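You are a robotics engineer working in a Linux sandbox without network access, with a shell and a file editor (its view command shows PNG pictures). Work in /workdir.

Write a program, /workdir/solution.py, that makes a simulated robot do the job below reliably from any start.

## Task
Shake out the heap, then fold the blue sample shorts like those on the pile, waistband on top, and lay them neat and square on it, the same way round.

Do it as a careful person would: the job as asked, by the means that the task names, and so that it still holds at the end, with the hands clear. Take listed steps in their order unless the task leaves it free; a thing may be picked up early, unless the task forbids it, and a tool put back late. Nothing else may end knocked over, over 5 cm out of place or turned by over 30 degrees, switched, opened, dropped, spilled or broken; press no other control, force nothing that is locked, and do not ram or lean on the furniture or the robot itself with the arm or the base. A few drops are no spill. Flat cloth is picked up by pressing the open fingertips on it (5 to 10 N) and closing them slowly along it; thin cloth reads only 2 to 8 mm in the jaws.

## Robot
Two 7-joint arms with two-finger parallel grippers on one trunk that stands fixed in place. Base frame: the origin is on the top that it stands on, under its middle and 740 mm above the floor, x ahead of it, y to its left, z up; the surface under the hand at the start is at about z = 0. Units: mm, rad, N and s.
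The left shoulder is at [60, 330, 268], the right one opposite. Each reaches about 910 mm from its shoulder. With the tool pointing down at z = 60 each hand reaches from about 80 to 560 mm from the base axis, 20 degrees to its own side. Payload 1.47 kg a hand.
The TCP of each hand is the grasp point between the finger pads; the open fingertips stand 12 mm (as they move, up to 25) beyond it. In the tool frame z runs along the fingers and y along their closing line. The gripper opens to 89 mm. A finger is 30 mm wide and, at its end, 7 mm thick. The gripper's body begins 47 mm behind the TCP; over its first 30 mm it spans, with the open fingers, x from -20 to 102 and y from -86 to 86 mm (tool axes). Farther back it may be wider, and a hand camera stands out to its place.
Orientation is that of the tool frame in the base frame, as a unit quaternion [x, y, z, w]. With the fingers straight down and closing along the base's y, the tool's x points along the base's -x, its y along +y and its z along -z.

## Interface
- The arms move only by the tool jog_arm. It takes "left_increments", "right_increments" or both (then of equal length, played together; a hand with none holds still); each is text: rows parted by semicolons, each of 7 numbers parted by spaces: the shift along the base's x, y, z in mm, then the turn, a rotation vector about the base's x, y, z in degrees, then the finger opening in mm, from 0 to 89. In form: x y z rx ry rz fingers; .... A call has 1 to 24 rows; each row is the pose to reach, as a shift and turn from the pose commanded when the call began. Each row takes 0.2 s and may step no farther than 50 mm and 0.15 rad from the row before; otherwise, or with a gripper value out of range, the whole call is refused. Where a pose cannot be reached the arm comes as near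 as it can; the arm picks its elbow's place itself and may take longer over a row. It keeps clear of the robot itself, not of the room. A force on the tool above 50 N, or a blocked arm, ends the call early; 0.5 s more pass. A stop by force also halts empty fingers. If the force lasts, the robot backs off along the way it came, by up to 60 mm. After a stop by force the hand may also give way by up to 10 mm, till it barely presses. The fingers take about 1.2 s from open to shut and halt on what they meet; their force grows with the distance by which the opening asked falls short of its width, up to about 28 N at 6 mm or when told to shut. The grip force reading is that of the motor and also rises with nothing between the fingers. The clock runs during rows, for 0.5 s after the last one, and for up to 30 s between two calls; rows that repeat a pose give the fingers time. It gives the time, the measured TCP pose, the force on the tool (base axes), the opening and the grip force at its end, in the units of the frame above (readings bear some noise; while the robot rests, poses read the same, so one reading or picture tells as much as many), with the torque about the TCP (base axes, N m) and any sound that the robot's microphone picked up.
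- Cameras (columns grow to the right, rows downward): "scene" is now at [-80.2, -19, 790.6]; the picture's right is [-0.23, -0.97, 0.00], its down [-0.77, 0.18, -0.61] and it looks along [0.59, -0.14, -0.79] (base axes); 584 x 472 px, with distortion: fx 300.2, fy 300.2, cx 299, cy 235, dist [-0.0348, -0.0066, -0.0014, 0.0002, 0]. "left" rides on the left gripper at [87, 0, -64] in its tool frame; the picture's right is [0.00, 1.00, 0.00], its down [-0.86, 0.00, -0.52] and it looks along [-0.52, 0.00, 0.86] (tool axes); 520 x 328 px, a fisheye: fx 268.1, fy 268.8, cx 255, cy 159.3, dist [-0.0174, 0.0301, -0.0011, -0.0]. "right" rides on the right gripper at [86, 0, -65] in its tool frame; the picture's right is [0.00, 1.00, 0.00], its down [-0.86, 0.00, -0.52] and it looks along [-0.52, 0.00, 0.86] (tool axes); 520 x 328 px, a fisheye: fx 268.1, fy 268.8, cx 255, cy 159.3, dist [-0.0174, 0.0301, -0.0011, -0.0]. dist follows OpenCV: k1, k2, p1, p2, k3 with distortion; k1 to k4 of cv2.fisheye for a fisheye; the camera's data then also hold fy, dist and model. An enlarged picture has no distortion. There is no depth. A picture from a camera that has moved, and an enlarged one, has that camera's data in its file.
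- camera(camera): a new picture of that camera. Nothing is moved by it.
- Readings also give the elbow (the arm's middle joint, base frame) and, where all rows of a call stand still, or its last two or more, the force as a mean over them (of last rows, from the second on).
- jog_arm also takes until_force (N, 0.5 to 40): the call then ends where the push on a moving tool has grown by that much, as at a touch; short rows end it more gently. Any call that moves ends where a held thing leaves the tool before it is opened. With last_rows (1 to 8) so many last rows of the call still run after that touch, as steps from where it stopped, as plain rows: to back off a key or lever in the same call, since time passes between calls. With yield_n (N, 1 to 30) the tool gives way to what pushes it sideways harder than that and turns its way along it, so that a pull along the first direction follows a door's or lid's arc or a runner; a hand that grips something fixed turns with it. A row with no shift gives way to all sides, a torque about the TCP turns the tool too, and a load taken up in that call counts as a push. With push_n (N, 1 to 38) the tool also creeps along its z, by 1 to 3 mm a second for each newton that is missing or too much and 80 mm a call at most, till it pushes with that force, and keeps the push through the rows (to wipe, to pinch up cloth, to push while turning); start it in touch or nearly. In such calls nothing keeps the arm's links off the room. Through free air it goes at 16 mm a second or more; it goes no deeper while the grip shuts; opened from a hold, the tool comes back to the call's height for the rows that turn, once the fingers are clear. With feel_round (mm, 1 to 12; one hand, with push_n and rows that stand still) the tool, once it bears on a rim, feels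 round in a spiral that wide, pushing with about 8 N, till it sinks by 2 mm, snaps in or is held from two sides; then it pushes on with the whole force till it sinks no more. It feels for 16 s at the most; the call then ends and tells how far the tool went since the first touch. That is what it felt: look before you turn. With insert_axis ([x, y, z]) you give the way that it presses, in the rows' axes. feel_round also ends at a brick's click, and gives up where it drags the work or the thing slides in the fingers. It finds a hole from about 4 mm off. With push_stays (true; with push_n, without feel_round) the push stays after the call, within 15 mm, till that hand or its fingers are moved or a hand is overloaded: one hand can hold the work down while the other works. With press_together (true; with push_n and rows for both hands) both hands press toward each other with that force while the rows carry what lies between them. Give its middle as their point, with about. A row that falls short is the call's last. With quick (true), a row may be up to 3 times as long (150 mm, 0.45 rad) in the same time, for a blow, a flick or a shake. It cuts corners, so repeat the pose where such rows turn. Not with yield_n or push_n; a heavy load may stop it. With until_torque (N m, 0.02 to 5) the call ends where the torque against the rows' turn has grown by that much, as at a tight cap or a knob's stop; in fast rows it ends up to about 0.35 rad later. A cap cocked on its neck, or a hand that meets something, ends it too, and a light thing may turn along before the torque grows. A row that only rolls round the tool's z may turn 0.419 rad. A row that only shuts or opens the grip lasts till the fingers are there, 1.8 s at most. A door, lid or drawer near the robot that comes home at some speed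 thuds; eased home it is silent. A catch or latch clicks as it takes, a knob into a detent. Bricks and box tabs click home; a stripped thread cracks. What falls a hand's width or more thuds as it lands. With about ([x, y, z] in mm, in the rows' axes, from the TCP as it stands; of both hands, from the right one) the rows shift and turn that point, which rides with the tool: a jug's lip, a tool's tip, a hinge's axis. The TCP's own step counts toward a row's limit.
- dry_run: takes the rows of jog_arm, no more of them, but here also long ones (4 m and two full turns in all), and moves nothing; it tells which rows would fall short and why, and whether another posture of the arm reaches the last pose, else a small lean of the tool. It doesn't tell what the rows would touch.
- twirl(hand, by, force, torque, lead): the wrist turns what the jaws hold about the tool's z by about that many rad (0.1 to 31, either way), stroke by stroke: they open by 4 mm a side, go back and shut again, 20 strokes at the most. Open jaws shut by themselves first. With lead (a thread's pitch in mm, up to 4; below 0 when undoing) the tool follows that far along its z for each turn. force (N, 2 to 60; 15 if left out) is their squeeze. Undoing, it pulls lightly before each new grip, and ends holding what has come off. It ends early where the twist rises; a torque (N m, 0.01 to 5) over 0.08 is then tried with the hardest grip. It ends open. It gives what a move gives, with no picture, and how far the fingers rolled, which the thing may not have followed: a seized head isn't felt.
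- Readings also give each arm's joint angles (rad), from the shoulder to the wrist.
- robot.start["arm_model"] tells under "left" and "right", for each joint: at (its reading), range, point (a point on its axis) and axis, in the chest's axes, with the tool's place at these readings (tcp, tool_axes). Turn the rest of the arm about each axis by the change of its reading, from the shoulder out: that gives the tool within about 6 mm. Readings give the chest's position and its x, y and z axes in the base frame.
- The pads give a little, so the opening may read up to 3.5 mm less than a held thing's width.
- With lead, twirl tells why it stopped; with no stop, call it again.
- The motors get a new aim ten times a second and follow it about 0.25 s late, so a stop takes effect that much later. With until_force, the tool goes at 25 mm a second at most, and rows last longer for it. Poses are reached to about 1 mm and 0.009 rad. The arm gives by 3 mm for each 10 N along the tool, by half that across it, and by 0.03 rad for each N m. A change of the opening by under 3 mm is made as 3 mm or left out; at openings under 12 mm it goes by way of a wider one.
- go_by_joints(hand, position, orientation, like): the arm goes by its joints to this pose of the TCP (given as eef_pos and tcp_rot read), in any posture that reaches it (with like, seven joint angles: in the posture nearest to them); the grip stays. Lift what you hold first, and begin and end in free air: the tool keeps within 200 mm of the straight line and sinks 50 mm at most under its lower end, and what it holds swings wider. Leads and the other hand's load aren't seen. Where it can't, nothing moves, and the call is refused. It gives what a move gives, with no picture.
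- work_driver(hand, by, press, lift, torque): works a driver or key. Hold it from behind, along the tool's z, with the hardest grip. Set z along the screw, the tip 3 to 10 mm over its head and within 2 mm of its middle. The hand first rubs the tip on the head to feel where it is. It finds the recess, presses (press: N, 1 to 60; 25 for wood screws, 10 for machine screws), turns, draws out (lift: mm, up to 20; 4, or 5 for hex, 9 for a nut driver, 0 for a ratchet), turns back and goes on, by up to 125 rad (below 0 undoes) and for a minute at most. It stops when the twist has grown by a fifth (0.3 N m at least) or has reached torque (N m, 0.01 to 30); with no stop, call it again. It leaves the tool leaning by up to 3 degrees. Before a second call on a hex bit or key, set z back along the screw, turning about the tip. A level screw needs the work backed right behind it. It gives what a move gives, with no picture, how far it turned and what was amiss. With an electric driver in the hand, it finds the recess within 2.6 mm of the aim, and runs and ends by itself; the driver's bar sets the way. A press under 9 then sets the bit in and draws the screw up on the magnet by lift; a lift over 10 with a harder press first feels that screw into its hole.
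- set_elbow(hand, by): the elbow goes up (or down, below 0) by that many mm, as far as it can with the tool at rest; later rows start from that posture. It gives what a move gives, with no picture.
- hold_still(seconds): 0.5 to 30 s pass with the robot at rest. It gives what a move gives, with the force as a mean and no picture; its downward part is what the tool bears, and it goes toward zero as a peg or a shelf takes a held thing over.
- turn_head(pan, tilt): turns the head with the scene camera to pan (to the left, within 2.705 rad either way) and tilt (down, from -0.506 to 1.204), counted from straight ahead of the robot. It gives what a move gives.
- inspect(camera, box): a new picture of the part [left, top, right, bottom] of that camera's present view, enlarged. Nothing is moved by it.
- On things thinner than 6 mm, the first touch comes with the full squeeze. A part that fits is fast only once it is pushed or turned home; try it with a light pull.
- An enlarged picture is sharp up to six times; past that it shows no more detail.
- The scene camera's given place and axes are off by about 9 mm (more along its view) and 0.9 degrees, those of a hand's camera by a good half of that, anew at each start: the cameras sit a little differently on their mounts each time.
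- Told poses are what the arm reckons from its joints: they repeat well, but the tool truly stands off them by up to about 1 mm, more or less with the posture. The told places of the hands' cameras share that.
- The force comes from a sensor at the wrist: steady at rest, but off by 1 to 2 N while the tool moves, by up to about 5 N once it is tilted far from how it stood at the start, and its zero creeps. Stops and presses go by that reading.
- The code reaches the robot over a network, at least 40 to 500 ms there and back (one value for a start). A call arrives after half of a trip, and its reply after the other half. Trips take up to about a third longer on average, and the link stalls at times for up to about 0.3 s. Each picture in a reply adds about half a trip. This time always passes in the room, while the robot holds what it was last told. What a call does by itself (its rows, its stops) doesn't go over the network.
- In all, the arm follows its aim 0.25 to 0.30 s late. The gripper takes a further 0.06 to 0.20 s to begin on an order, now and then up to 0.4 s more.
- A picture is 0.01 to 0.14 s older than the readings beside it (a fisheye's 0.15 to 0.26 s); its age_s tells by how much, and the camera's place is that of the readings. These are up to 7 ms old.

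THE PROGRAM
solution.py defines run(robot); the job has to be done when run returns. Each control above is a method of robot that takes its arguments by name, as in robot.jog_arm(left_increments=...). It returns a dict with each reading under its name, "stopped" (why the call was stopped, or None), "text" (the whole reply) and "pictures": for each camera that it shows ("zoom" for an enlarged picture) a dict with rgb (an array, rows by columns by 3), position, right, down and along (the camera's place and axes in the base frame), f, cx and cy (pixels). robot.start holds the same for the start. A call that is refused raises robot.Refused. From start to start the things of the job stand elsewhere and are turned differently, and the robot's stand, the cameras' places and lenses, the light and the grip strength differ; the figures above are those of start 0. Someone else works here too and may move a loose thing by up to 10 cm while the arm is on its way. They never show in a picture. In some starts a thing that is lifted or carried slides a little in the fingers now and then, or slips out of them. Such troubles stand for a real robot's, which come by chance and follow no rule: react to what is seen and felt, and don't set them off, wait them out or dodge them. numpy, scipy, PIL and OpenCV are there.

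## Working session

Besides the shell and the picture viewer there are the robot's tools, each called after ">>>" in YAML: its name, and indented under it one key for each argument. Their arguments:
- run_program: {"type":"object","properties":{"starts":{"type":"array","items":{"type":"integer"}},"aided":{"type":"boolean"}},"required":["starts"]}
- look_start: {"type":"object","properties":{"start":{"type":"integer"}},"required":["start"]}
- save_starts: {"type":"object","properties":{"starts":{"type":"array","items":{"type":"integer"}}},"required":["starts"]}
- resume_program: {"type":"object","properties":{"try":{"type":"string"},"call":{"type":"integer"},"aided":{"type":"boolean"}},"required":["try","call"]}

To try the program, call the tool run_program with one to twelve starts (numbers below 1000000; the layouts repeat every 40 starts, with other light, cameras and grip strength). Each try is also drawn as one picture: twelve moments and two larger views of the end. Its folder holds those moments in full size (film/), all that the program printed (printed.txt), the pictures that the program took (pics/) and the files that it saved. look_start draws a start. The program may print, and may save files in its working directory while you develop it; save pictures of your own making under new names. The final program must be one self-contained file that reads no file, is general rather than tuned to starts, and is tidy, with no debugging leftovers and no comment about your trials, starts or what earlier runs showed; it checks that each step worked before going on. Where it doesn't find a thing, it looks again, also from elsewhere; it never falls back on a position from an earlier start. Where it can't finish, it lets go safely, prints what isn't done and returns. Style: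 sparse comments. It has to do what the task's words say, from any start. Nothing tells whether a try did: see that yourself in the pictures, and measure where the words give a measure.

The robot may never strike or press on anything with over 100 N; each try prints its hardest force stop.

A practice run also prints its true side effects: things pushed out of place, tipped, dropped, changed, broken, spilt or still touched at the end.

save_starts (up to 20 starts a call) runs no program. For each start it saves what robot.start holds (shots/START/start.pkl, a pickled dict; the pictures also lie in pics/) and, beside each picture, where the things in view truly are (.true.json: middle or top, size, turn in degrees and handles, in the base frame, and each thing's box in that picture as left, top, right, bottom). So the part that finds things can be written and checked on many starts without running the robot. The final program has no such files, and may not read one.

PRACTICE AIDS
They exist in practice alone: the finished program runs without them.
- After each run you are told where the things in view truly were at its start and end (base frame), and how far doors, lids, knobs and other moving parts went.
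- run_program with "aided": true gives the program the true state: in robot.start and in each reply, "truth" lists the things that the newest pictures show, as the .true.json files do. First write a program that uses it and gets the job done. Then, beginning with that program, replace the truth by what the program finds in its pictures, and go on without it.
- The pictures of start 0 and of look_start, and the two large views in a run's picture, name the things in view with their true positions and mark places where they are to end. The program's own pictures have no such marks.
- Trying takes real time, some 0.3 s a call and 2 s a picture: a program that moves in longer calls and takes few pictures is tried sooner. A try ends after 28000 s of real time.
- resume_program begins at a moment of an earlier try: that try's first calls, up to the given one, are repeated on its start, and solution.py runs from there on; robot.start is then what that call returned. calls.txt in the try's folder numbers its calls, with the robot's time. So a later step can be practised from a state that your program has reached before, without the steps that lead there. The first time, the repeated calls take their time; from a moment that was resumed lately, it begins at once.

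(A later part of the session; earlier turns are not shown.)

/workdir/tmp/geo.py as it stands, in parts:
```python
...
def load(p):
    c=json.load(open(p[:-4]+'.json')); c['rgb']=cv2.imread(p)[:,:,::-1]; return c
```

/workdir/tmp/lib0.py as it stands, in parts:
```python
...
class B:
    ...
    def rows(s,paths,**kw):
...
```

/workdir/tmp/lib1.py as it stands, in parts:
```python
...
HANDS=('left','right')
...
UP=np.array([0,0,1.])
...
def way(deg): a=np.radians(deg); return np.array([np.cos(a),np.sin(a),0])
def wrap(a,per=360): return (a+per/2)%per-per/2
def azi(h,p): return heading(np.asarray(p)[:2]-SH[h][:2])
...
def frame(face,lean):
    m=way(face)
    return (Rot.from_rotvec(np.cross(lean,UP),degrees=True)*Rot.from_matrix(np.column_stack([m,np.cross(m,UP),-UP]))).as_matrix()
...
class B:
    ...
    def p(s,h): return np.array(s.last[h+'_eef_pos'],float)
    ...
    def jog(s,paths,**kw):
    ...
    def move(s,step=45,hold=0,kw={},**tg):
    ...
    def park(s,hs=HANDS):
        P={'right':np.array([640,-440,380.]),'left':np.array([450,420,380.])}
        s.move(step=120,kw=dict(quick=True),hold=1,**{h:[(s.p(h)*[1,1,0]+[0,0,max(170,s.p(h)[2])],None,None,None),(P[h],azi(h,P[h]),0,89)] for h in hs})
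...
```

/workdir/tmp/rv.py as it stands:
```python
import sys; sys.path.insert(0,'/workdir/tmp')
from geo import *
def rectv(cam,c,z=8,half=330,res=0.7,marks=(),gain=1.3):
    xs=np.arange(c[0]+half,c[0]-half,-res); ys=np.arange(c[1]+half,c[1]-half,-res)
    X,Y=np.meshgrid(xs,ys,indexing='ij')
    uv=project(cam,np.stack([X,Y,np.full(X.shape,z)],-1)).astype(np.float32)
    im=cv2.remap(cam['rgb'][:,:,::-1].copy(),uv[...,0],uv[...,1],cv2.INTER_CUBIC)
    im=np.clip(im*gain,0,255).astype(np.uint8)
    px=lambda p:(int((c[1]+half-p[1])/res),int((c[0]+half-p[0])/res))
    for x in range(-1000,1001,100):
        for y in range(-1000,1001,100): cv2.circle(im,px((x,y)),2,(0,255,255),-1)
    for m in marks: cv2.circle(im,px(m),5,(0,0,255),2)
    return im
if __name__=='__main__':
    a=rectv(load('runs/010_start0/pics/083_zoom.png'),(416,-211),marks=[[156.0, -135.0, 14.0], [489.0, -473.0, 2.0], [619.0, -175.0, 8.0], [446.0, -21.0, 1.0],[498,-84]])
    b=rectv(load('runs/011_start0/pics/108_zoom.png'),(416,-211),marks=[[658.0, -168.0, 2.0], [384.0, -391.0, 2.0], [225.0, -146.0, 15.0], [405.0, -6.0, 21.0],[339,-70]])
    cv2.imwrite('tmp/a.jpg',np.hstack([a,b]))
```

View /workdir/tmp/a.jpg

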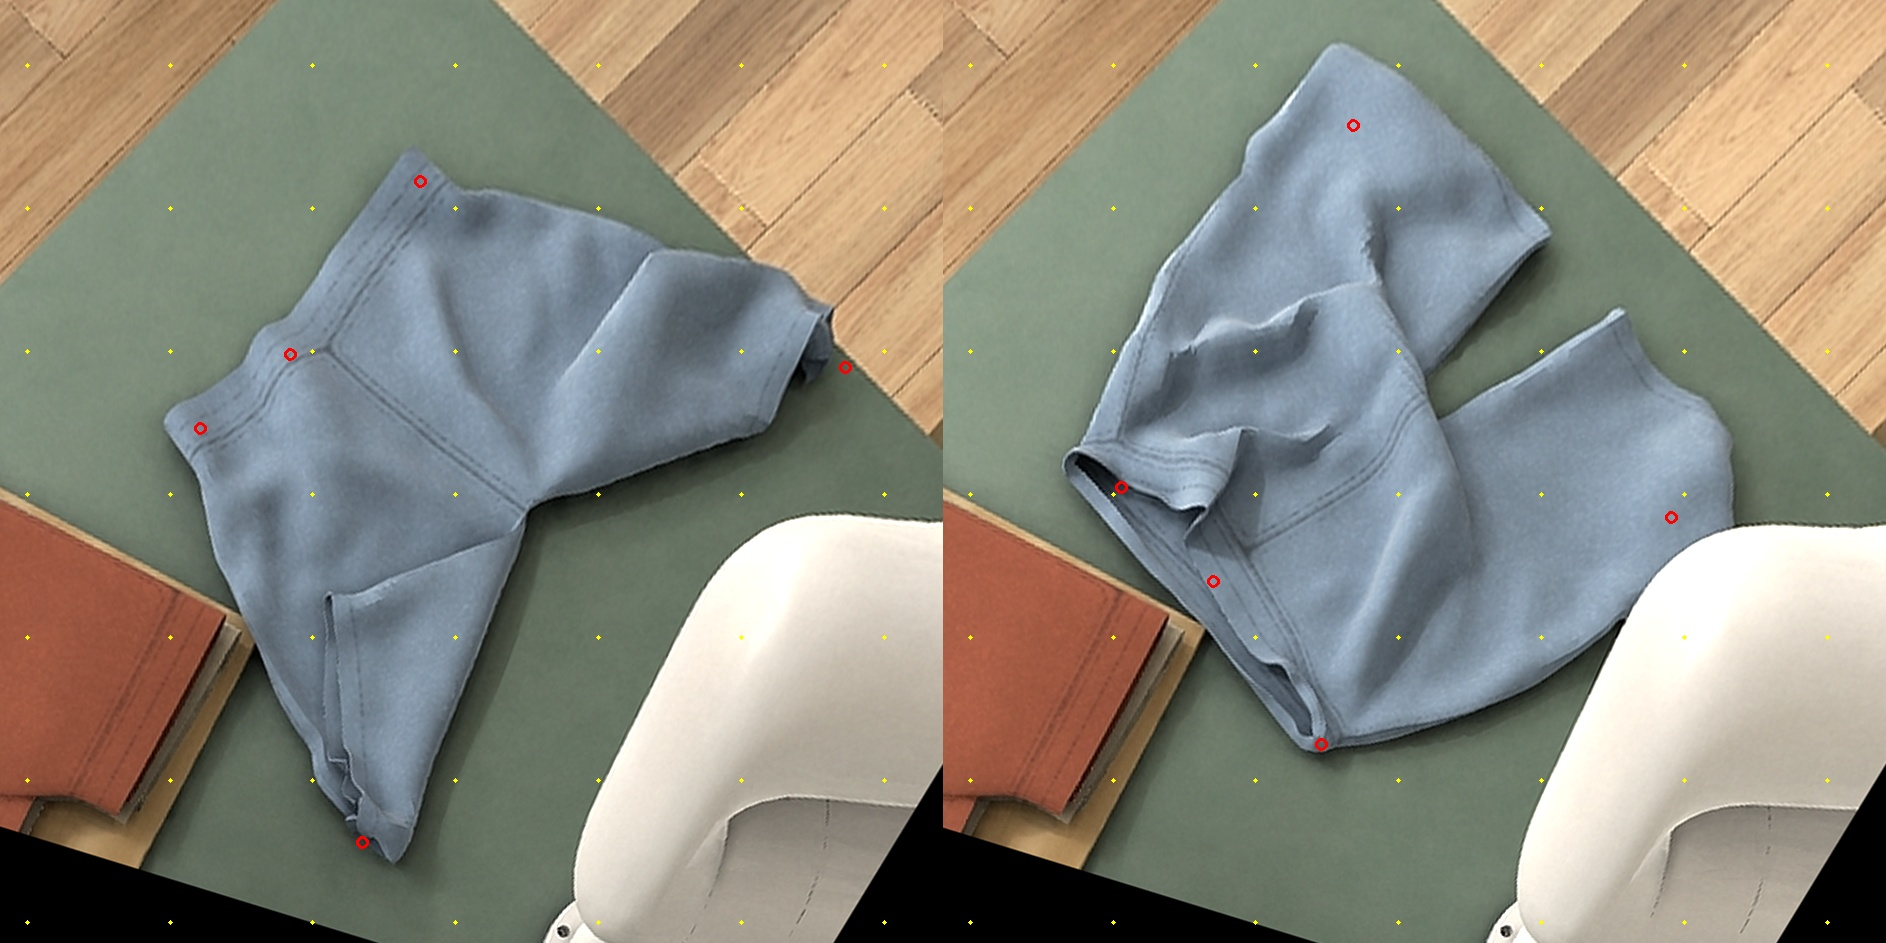

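```bash
cd /workdir; python3 - <<'E'
import sys; sys.path.insert(0,'tmp')
from rv import *
c=load('runs/011_start0/pics/107_scene.png')
a=rectv(c,(300,0),z=30,half=500,res=1.0)
c2=load('runs/011_start0/pics/107_scene.png')
b=cv2.resize(c2['rgb'][:,:,::-1],None,fx=1000/472,fy=1000/472,interpolation=cv2.INTER_CUBIC)[:1000]
cv2.imwrite('tmp/a.jpg',np.hstack([a,b]))
E
cat runs/011_start0/calls.txt | tail -30 | cut -c1-200; tail -20 runs/011_start0/printed.txt | cut -c1-300
```

```text
53 93.0 s camera
54 93.1 s inspect
55 99.3 s jog_arm
56 100.4 s jog_arm
57 102.8 s jog_arm
58 105.3 s jog_arm
59 106.5 s turn_head
60 106.5 s camera
61 106.6 s inspect
62 106.7 s camera
63 110.2 s jog_arm
64 112.1 s jog_arm
65 114.0 s jog_arm
66 118.7 s jog_arm
67 120.2 s jog_arm
68 122.2 s jog_arm
69 123.1 s jog_arm
70 124.3 s turn_head
71 124.4 s camera
72 124.4 s inspect
73 126.4 s jog_arm
74 126.4 s camera
75 126.5 s inspect
76 128.7 s jog_arm
77 134.2 s jog_arm
78 135.7 s jog_arm
79 139.1 s jog_arm
80 140.3 s turn_head
81 140.3 s camera
82 140.4 s inspect
l t 123.1 [415. -81. 470.] err [ 3. -1.  2.] fl -45 [ 7. -7.] F [14.5, -13.3, -1.2] w 8.6 22.1 el 235 [ 1.4  0.3 -0.8  1.1  0.2  1.7 -0.1] 5s
r t 123.1 [ 581. -244.  470.] err [-3.  7.  1.] fl -44 [5. 2.] F [-14.2, 13.5, -0.9] w 3.9 27.9 el 561 [ 0.2  0.2 -0.1  1.1  0.   1.7  0.9] 5s
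  truth {'centre': [502.0, -169.0, 285.0], 'own_corners': [[385.0, -137.0, 82.0], [570.0, -319.0, 94.0], [590.0, -247.0, 460.0], [443.0, -62.0, 435.0]], 'neck': [550.0, -121.0, 407.0], 'top_z': 477.0, 'lies_open': 0.17}
  truth {'centre': [501.0, -170.0, 285.0], 'own_corners': [[380.0, -142.0, 84.0], [570.0, -320.0, 94.0], [590.0, -247.0, 460.0], [442.0, -62.0, 434.0]], 'neck': [549.0, -121.0, 406.0], 'top_z': 477.0, 'lies_open': 0.17}
l t 126.4 [418. -83. 471.] err [ 0.  3. 52.] fl -45 [ 6. -7.] F [9.8, -8.3, -1.4] w 3.5 9.0 el 206 [ 1.   0.6 -0.7  0.4  0.5  2.1 -0.1] 13s
r t 126.4 [ 578. -237.  472.] err [ 6. -1. 45.] fl -44 [6. 1.] F [-9.1, 9.1, -0.7] w 3.9 27.7 el 495 [ 0.2  0.6 -0.1  0.4  0.   2.1  0.9] 13s
    ['left hand out of reach, approached as far as the arm can: row 2 (row 2: the arm is stretched; short by 7.0 mm and 0.0 rad)', 'right hand out of reach, approached as far as the arm can: row 2 (row 2: the arm is stretched; short by 17.0 mm and 0.0 rad)']
  truth {'centre': [519.0, -153.0, 332.0], 'own_corners': [[407.0, -77.0, 125.0], [600.0, -289.0, 133.0], [596.0, -248.0, 505.0], [442.0, -59.0, 492.0]], 'neck': [557.0, -119.0, 461.0], 'top_z': 522.0, 'lies_open': 0.16}
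  truth {'centre': [518.0, -153.0, 332.0], 'own_corners': [[403.0, -77.0, 126.0], [598.0, -286.0, 133.0], [596.0, -248.0, 505.0], [442.0, -58.0, 491.0]], 'neck': [555.0, -118.0, 462.0], 'top_z': 522.0, 'lies_open': 0.16}
111.44973787650191
l t 128.7 [492. -89. 470.] err [-2.  1.  0.] fl -90 [ 12. -12.] F [0.8, -3.1, -0.8] w 3.5 9.0 el 226 [ 1.3  0.4 -0.7  1.1  0.3  1.5 -0.9] 13s
r t 128.7 [ 492. -310.  470.] err [ 4. -4. -2.] fl -90 [-0. -0.] F [-0.1, 3.2, -0.9] w 3.9 27.9 el 625 [ 0.2 -0.  -0.2  1.4 -0.   1.8  1.6] 13s
l t 134.2 [408.  -0.  35.] err [-1. -1.  2.] fl -135 [ 0. -1.] F [-2.2, -2.3, -0.1] w 3.5 8.4 el 245 [ 1.3  0.4 -0.5  2.2  0.4  0.6 -1.9] 30s
r t 134.2 [ 250. -158.   35.] err [ 2. -0.  2.] fl -135 [-6. -6.] F [2.5, 2.1, 1.3] w 3.9 28.0 el 656 [ 0.4 -0.2  0.3  2.9  0.1  0.6  3. ] 30s
l t 135.7 [407.  -1.  37.] err [ 1.  2. -1.] fl -135 [ 0. -0.] F [0.1, 0.1, -0.3] w 49.9 0.1 el 245 [ 1.3  0.4 -0.5  2.2  0.4  0.6 -1.9] 7s
r t 135.7 [ 252. -158.   36.] err [-2. -2. -1.] fl -135 [-7. -7.] F [0.1, 0.4, -0.3] w 50.3 0.1 el 655 [ 0.4 -0.2  0.3  2.9  0.1  0.6  3. ] 7s
l t 139.1 [450. 420. 380.] err [-0. -0.  0.] fl 13 [ 0. -0.] F [0.3, 0.2, -0.3] w 88.9 0.1 el 160 [ 0.7 -0.4 -0.7  1.9 -0.2  1.6  0.2] 7s
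r t 139.1 [ 640. -440.  380.] err [ 0.  0. -1.] fl -10 [ 3. -0.] F [-0.3, 0.2, -0.1] w 88.9 0.1 el 554 [-0.1  0.4 -0.2  1.1  0.1  1.6 -0. ] 7s
  truth {'centre': [429.0, -196.0, 8.0], 'own_corners': [[658.0, -168.0, 2.0], [384.0, -391.0, 2.0], [225.0, -146.0, 15.0], [405.0, -6.0, 21.0]], 'neck': [339.0, -70.0, 4.0], 'top_z': 39.0, 'lies_open': 0.8}
  truth {'centre': [429.0, -196.0, 8.0], 'own_corners': [[658.0, -168.0, 2.0], [384.0, -391.0, 2.0], [225.0, -146.0, 15.0], [405.0, -6.0, 21.0]], 'neck': [339.0, -70.0, 4.0], 'top_z': 39.0, 'lies_open': 0.8}
```

View /workdir/tmp/a.jpg

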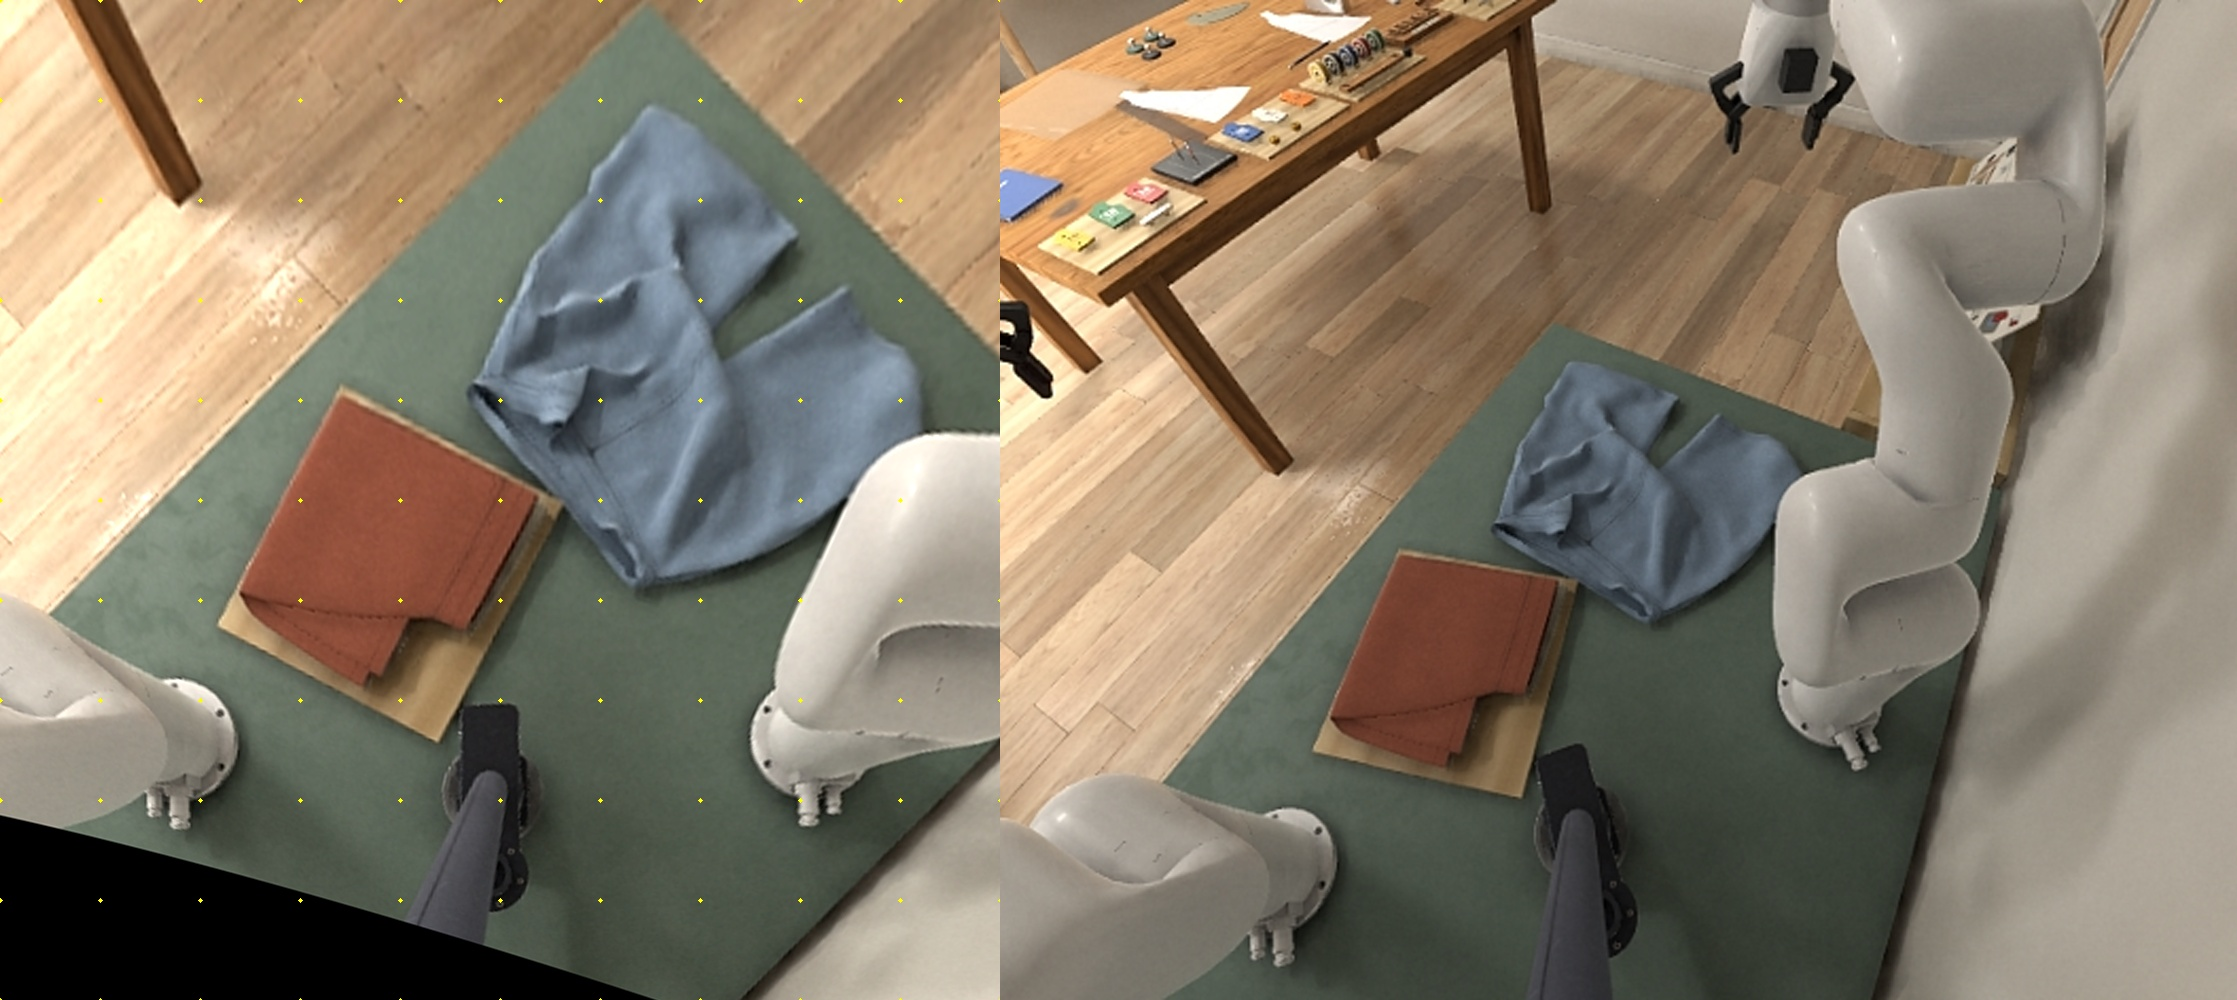

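```bash
cd /workdir; cat > tmp/lay.py <<'E'
import sys; sys.path.insert(0,'/workdir/tmp')
from geo import *
B_={2,3,4,6,7,10,13,15,22,26,32,35,36}
def lay(s):
    t=json.load(open(f'/workdir/shots/{s}/pics/000_scene.true.json'))['things']
    for c in ('left','right'): t+=json.load(open(f'/workdir/shots/{s}/pics/000_{c}.true.json'))['things']
    bd=[x for x in t if x['name']=='sample board']; pl=[x for x in t if x['name']=='folded shorts' and x['centre'][2]>25]
    hp=[x for x in t if 'blue' in x['name']]
    K,ang=((575,-395),90) if s in B_ else ((853,-121),135) if s in (1,5,9) else ((782,-122),135) if s==29 else ((817,-157),135)
    return K,ang,bd[0] if bd else None,pl[0] if pl else None,hp[0] if hp else None
if __name__=='__main__':
    for s in range(40):
        K,ang,bd,pl,hp=lay(s); a=np.radians(ang); e1=np.array([np.cos(a),np.sin(a)]); e2=np.array([-e1[1],e1[0]])
        f=lambda p:(int((np.array(p[:2])-K)@e1),int((np.array(p[:2])-K)@e2))
        print(s,ang,'board',bd and (bd['centre'][:2],f(bd['centre']),(bd['yaw']-ang+90)%180-90,bd['size']),'pile',pl and (pl['yaw'],pl['size']),'heap',hp and (f(hp['centre']),hp['top_z']))
E
python3 tmp/lay.py
```

```text
0 135 board ([241.0, 107.0], (593, 220), 17.0, [280.0, 260.0, 6.0]) pile (153.0, [259.0, 230.0, 16.0]) heap ((212, 255), 105.0)
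1 135 board ([236.0, 139.0], (620, 252), 14.0, [280.0, 260.0, 6.0]) pile (150.0, [259.0, 230.0, 16.0]) heap ((216, 248), 89.0)
2 90 board None pile None heap ((227, 258), 89.0)
3 90 board ([301.0, 149.0], (544, 274), -9.0, [280.0, 260.0, 6.0]) pile (82.0, [259.0, 230.0, 16.0]) heap ((217, 264), 105.0)
4 90 board None pile (74.0, [259.0, 230.0, 16.0]) heap ((231, 250), 105.0)
5 135 board ([290.0, 90.0], (547, 248), 10.0, [280.0, 260.0, 6.0]) pile (146.0, [259.0, 230.0, 16.0]) heap ((224, 243), 105.0)
6 90 board None pile (100.0, [259.0, 230.0, 16.0]) heap ((227, 258), 89.0)
7 90 board None pile (66.0, [259.0, 230.0, 16.0]) heap ((231, 251), 105.0)
8 135 board ([214.0, 160.0], (650, 202), -1.0, [280.0, 260.0, 6.0]) pile (135.0, [259.0, 230.0, 16.0]) heap ((216, 248), 89.0)
9 135 board ([253.0, 113.0], (589, 258), -20.0, [280.0, 260.0, 6.0]) pile (116.0, [259.0, 230.0, 16.0]) heap ((225, 242), 105.0)
10 90 board None pile (67.0, [259.0, 230.0, 16.0]) heap ((217, 264), 105.0)
11 135 board ([217.0, 151.0], (642, 206), 23.0, [280.0, 260.0, 6.0]) pile (159.0, [259.0, 230.0, 16.0]) heap ((221, 249), 89.0)
12 135 board ([197.0, 108.0], (625, 251), -2.0, [280.0, 260.0, 6.0]) pile (134.0, [259.0, 230.0, 16.0]) heap ((225, 242), 105.0)
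13 90 board ([319.0, 271.0], (666, 256), -19.0, [280.0, 260.0, 6.0]) pile (73.0, [259.0, 230.0, 16.0]) heap ((221, 256), 89.0)
14 135 board None pile (140.0, [259.0, 230.0, 16.0]) heap ((225, 242), 105.0)
15 90 board ([330.0, 193.0], (588, 245), 17.0, [280.0, 260.0, 6.0]) pile (108.0, [259.0, 230.0, 16.0]) heap ((231, 250), 105.0)
16 135 board ([211.0, 132.0], (632, 224), 21.0, [280.0, 260.0, 6.0]) pile (157.0, [259.0, 230.0, 16.0]) heap ((225, 242), 105.0)
17 135 board ([228.0, 171.0], (648, 184), -1.0, [280.0, 260.0, 6.0]) pile (135.0, [259.0, 230.0, 16.0]) heap ((212, 255), 105.0)
18 135 board ([275.0, 127.0], (584, 182), -8.0, [280.0, 260.0, 6.0]) pile (128.0, [259.0, 230.0, 16.0]) heap ((225, 242), 105.0)
19 135 board ([303.0, 93.0], (540, 186), -7.0, [280.0, 260.0, 6.0]) pile (129.0, [259.0, 230.0, 16.0]) heap ((216, 247), 89.0)
20 135 board ([221.0, 133.0], (626, 216), -19.0, [280.0, 260.0, 6.0]) pile (117.0, [259.0, 230.0, 16.0]) heap ((216, 247), 89.0)
21 135 board ([260.0, 108.0], (581, 206), 6.0, [280.0, 260.0, 6.0]) pile (142.0, [259.0, 230.0, 16.0]) heap ((221, 249), 89.0)
22 90 board ([313.0, 142.0], (537, 262), 14.0, [280.0, 260.0, 6.0]) pile (105.0, [259.0, 230.0, 16.0]) heap ((231, 250), 105.0)
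23 135 board None pile (138.0, [259.0, 230.0, 16.0]) heap ((221, 249), 89.0)
24 135 board ([252.0, 124.0], (598, 200), -13.0, [280.0, 260.0, 6.0]) pile (123.0, [259.0, 230.0, 16.0]) heap ((221, 249), 89.0)
25 135 board ([217.0, 168.0], (654, 194), -4.0, [280.0, 260.0, 6.0]) pile (132.0, [259.0, 230.0, 16.0]) heap ((220, 250), 89.0)
26 90 board None pile None heap ((227, 258), 89.0)
27 135 board ([177.0, 133.0], (657, 247), 8.0, [280.0, 260.0, 6.0]) pile (144.0, [259.0, 230.0, 16.0]) heap ((220, 250), 89.0)
28 135 board ([269.0, 93.0], (564, 210), 1.0, [280.0, 260.0, 6.0]) pile (138.0, [259.0, 230.0, 16.0]) heap ((221, 249), 89.0)
29 135 board ([215.0, 74.0], (539, 262), 6.0, [280.0, 260.0, 6.0]) pile (142.0, [259.0, 230.0, 16.0]) heap ((212, 255), 105.0)
30 135 board ([295.0, 141.0], (579, 158), -2.0, [280.0, 260.0, 6.0]) pile (134.0, [259.0, 230.0, 16.0]) heap ((212, 255), 105.0)
31 135 board ([305.0, 117.0], (555, 168), 5.0, [280.0, 260.0, 6.0]) pile (142.0, [259.0, 230.0, 16.0]) heap ((212, 254), 105.0)
32 90 board ([316.0, 198.0], (593, 259), -24.0, [280.0, 260.0, 6.0]) pile (67.0, [259.0, 230.0, 16.0]) heap ((231, 250), 105.0)
33 135 board ([206.0, 121.0], (628, 235), 0.0, [280.0, 260.0, 6.0]) pile (136.0, [259.0, 230.0, 16.0]) heap ((216, 248), 89.0)
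34 135 board ([186.0, 107.0], (632, 259), -1.0, [280.0, 260.0, 6.0]) pile (135.0, [259.0, 230.0, 16.0]) heap ((216, 247), 89.0)
35 90 board ([309.0, 155.0], (550, 266), 2.0, [280.0, 260.0, 6.0]) pile (93.0, [259.0, 230.0, 16.0]) heap ((231, 250), 105.0)
36 90 board ([304.0, 215.0], (610, 271), -15.0, [280.0, 260.0, 6.0]) pile (76.0, [259.0, 230.0, 16.0]) heap ((221, 256), 89.0)
37 135 board ([200.0, 106.0], (622, 250), 3.0, [280.0, 260.0, 6.0]) pile (139.0, [259.0, 230.0, 16.0]) heap ((212, 255), 105.0)
38 135 board ([289.0, 114.0], (564, 181), 8.0, [280.0, 260.0, 6.0]) pile (144.0, [259.0, 230.0, 16.0]) heap ((221, 249), 89.0)
39 135 board ([301.0, 77.0], (530, 199), -5.0, [280.0, 260.0, 6.0]) pile (131.0, [259.0, 230.0, 16.0]) heap ((221, 249), 89.0)
```

```bash
cd /workdir; python3 - <<'E'
import pickle,numpy as np
for s in (0,1,2,3,22,27,35,39,11,29,13,32):
    d=pickle.load(open(f'shots/{s}/start.pkl','rb'))
    print(s,d['left_eef_pos'],d['right_eef_pos'],d['right_joint angles'],d.get('head pan, tilt'))
print(d.keys()); print({k:(v if k!='rgb' else v.shape) for k,v in d['pictures']['scene'].items()})
print(d['arm_model'])
E
cat runs/011_start0/pics/108_zoom.json; cat runs/011_start0/pics/107_scene.json; cat runs/005_start1/solution.py | sed -n '96,200p'
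```

```text
0 [318.3, -32.8, 369.5] [439.2, -467.3, 288.1] [-1.251, -0.37, 0.778, 2.121, 0.271, 1.302, 2.559] [-0.23, 0.918]
1 [490.7, 0.9, 334.6] [347.4, -503.5, 328.8] [-0.991, -0.524, 0.34, 2.208, 0.169, 1.435, 2.423] [-0.18, 0.902]
2 [385.9, -67.8, 340.7] [374.4, -519.9, 310.1] [-1.011, -0.415, 0.384, 2.178, 0.155, 1.353, 2.45] [-0.365, 1.044]
3 [384.9, -71.1, 310.9] [439.8, -464.8, 288.4] [-1.122, -0.337, 0.679, 2.126, 0.218, 1.29, 2.608] [-0.195, 1.073]
22 [389.7, -38.8, 282.0] [338.6, -370.3, 344.5] [-0.942, -0.808, 0.497, 2.267, 0.353, 1.614, 2.574] [-0.354, 1.045]
27 [462.8, -6.3, 302.7] [365.6, -530.9, 370.0] [-1.061, -0.403, 0.374, 1.998, 0.143, 1.522, 2.419] [-0.302, 0.915]
35 [462.5, -12.3, 259.5] [362.6, -485.7, 369.4] [-1.072, -0.515, 0.429, 2.063, 0.208, 1.555, 2.447] [-0.23, 1.03]
39 [462.9, -7.5, 265.3] [419.0, -485.0, 309.0] [-1.037, -0.356, 0.532, 2.112, 0.183, 1.342, 2.566] [0.04, 0.801]
11 [462.6, -13.5, 267.8] [371.1, -493.3, 333.5] [-1.051, -0.49, 0.436, 2.152, 0.202, 1.44, 2.456] [-0.244, 0.908]
29 [462.1, -29.8, 273.1] [399.6, -500.6, 326.4] [-1.065, -0.389, 0.49, 2.093, 0.183, 1.4, 2.501] [-0.19, 0.942]
13 [388.3, -52.7, 295.0] [350.5, -454.2, 355.7] [-0.897, -0.588, 0.346, 2.169, 0.188, 1.534, 2.529] [-0.489, 1.059]
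32 [385.9, -66.3, 299.7] [329.7, -511.4, 370.5] [-0.899, -0.522, 0.218, 2.105, 0.11, 1.548, 2.429] [-0.508, 1.056]
dict_keys(['stopped', 'text', 'clock', 'left_eef_pos', 'left_tcp_rot', 'left_contact_force', 'left_torque', 'left_width', 'left_grip_force', 'left_joint angles', 'left_elbow', 'right_eef_pos', 'right_tcp_rot', 'right_contact_force', 'right_torque', 'right_width', 'right_grip_force', 'right_joint angles', 'right_elbow', 'chest position', 'chest axes', 'head pan, tilt', 'pictures', 'arm_model'])
{'position': array([-96.7, -35.2, 779.9]), 'right': array([-0.4863, -0.8738,  0.    ]), 'down': array([-0.7602,  0.4231, -0.4931]), 'along': array([ 0.4309, -0.2398, -0.87  ]), 'f': 270.9, 'cx': 299.0, 'cy': 235.0, 'fy': 270.9, 'dist': array([-0.0348, -0.0066, -0.0014,  0.0002,  0.    ]), 'model': 'radial', 'age_s': 0.048, 'rgb': (472, 584, 3)}
{'left': {'at': [0.7957, 0.11589, 0.09303, 1.69663, -0.011, 1.32942, -2.25113], 'range': [[-3.05433, 3.05433], [-2.02458, 2.05949], [-3.05433, 3.05433], [-0.05236, 3.15905], [-3.05433, 3.05433], [-1.65806, 3.10669], [-3.05433, 3.05433]], 'point': [[60.0, 330.0, 0.0], [60.0, 330.0, 0.0], [83.7, 305.8, 291.1], [116.6, 265.3, 285.0], [338.0, -7.2, 278.5], [338.0, -7.2, 278.5], [385.8, -66.3, 181.5]], 'axis': [[0.0, 0.0, -1.0], [0.7143, 0.6998, 0.0], [-0.0809, 0.0826, -0.9933], [0.7758, 0.6309, -0.0107], [-0.6106, 0.755, 0.2388], [0.7775, 0.6289, -0.0001], [-0.0001, 0.0003, 1.0]], 'slides': [False, False, False, False, False, False, False], 'tcp': [385.8, -66.3, 31.7], 'tool_axes': [[-1.0, 0.0003, -0.0001], [0.0003, 1.0, -0.0003], [0.0001, -0.0003, -1.0]]}, 'right': {'at': [-0.89815, -0.5215, 0.21729, 2.10434, 0.10978, 1.54776, 2.42915], 'range': [[-3.05433, 3.05433], [-2.02458, 2.05949], [-3.05433, 3.05433], [-0.05236, 3.15905], [-3.05433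, 3.05433], [-1.65806, 3.10669], [-3.05433, 3.05433]], 'point': [[60.0, -330.0, 0.0], [60.0, -330.0, 0.0], [-31.0, -215.8, 254.1], [5.6, -243.5, 279.6], [271.7, -461.9, 349.1], [271.7, -461.9, 349.1], [329.5, -511.4, 252.2]], 'axis': [[0.0, 0.0, 1.0], [0.7822, 0.623, 0.0], [-0.3104, 0.3897, 0.867], [0.6473, 0.7546, -0.1074], [0.7573, -0.6527, -0.022], [0.6529, 0.7574, 0.0022], [0.0022, 0.001, -1.0]], 'slides': [False, False, False, False, False, False, False], 'tcp': [329.8, -511.3, 102.4], 'tool_axes': [[-1.0, -0.001, -0.0022], [-0.001, 1.0, 0.001], [0.0022, 0.001, -1.0]]}}
{"position": [-85.4, -23.0, 785.6], "right": [-0.2942, -0.9557, 0.0], "down": [-0.7936, 0.2443, -0.5572], "along": [0.5325, -0.1639, -0.8304], "f": 640.8, "cx": 289.7, "cy": 247.8, "age_s": 0.045}{"position": [-85.4, -23.0, 785.6], "right": [-0.2942, -0.9557, 0.0], "down": [-0.7936, 0.2443, -0.5572], "along": [0.5326, -0.1639, -0.8304], "f": 300.2, "cx": 299.0, "cy": 235.0, "fy": 300.2, "dist": [-0.0348, -0.0066, -0.0014, 0.0002, 0], "model": "radial", "age_s": 0.032}
```

```bash
cd /workdir; cat tmp/lib1.py > solution.py; cat >> solution.py <<'E'
def run(robot):
    b=B(robot,[817,-157],135)
    def goj(h,p,face=None):
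        a=azi(h,p); q=Rot.from_matrix(frame(a if face is None else face,np.zeros(3)))
        b.last=robot.go_by_joints(hand=h,position=list(map(float,p)),orientation=list(q.as_quat()),like=[np.radians(a)*(1 if h=='right' else -1),0,0,1.7,0,1.2,0])
        print(h,b.last['clock'],b.last[h+'_joint angles'],b.last['stopped'])
    goj('left',[450,300,300])
    q=b.q('right'); p=b.p('right'); t=np.array([600,-400,330.])
    b.jog({'right':[(p+(t-p)*u,q,89) for u in (.33,.66,1,1)]},quick=True)
    goj('right',[600,-400,330])
    robot.turn_head(pan=-0.3,tilt=0.98)
    import json
    log=[]
    def snap():
        c=robot.camera(camera='scene')['pictures']['scene']
        for h in HANDS:
            d=b.p(h)-c['position']; z=d@c['along']; u=c['cx']+c['f']*(d@c['right'])/z; v=c['cy']+c['f']*(d@c['down'])/z
            robot.inspect(camera='scene',box=[max(0,int(u-55)),max(0,int(v-45)),min(583,int(u+55)),min(471,int(v+45))])
            log.append((h,list(b.p(h)),list(b.q(h).as_quat()),b.last[h+'_width']))
    for L,R in (((520,120,170),(560,-330,170)),((300,60,150),(330,-220,170))):
        b.move(step=120,kw=dict(quick=True),hold=1,left=(L,azi('left',L),0,89),right=(R,azi('right',R),0,89))
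        snap()
    b.park(); snap()
    robot.inspect(camera='scene',box=[130,130,450,430])
    json.dump(log,open('log.json','w'))
    def dry(h,p,face,lean):
        q=Rot.from_matrix(frame(face,lean)); rows=[]
        up=np.array(p)+[0,0,100]+way(azi(h,p))*120
        a=azi(h,b.p(h)); 
        for P,Q in ((up,Rot.from_matrix(frame(azi(h,p)+wrap(face-azi(h,p))/2,lean))),(up,q),(np.array(p),q)):
            rows.append(' '.join('%.2f'%v for v in [*(P-b.p(h)),*(Q*b.q(h).inv()).as_rotvec(degrees=True),0]))
        r=robot.dry_run(**{h+'_increments':';'.join(rows)})
        return r
    if abs(robot.start['left_eef_pos'][0]-318.3)<1:
        r=dry('left',(170,277,55),-30,np.zeros(3)); print(r)
        for p in ((170,277,55),(190,265,55),(212,248,55),(39,97,260),(70,100,260),(100,60,260)):
            for face in (-126,-36,54):
                for nm,l in (('0',0*UP),('in15',-15*way(azi('left',p))),('in30',-30*way(azi('left',p))),('in45',-45*way(azi('left',p))),('y30',30*way(234)),('y30in20',30*way(234)-20*way(azi('left',p)))):
                    print('L',p,face,nm,dry('left',p,face,l)['text'][:260].replace('\n',' '))
        for r_ in (130,160,190,220):
            for face in (0,90):
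                for l in (0,15,30):
                    print('R',r_,face,l,dry('right',(60+r_,-320,15),face,-l*way(0))['text'][:260].replace('\n',' '))
E
```

```text
(no output)
```

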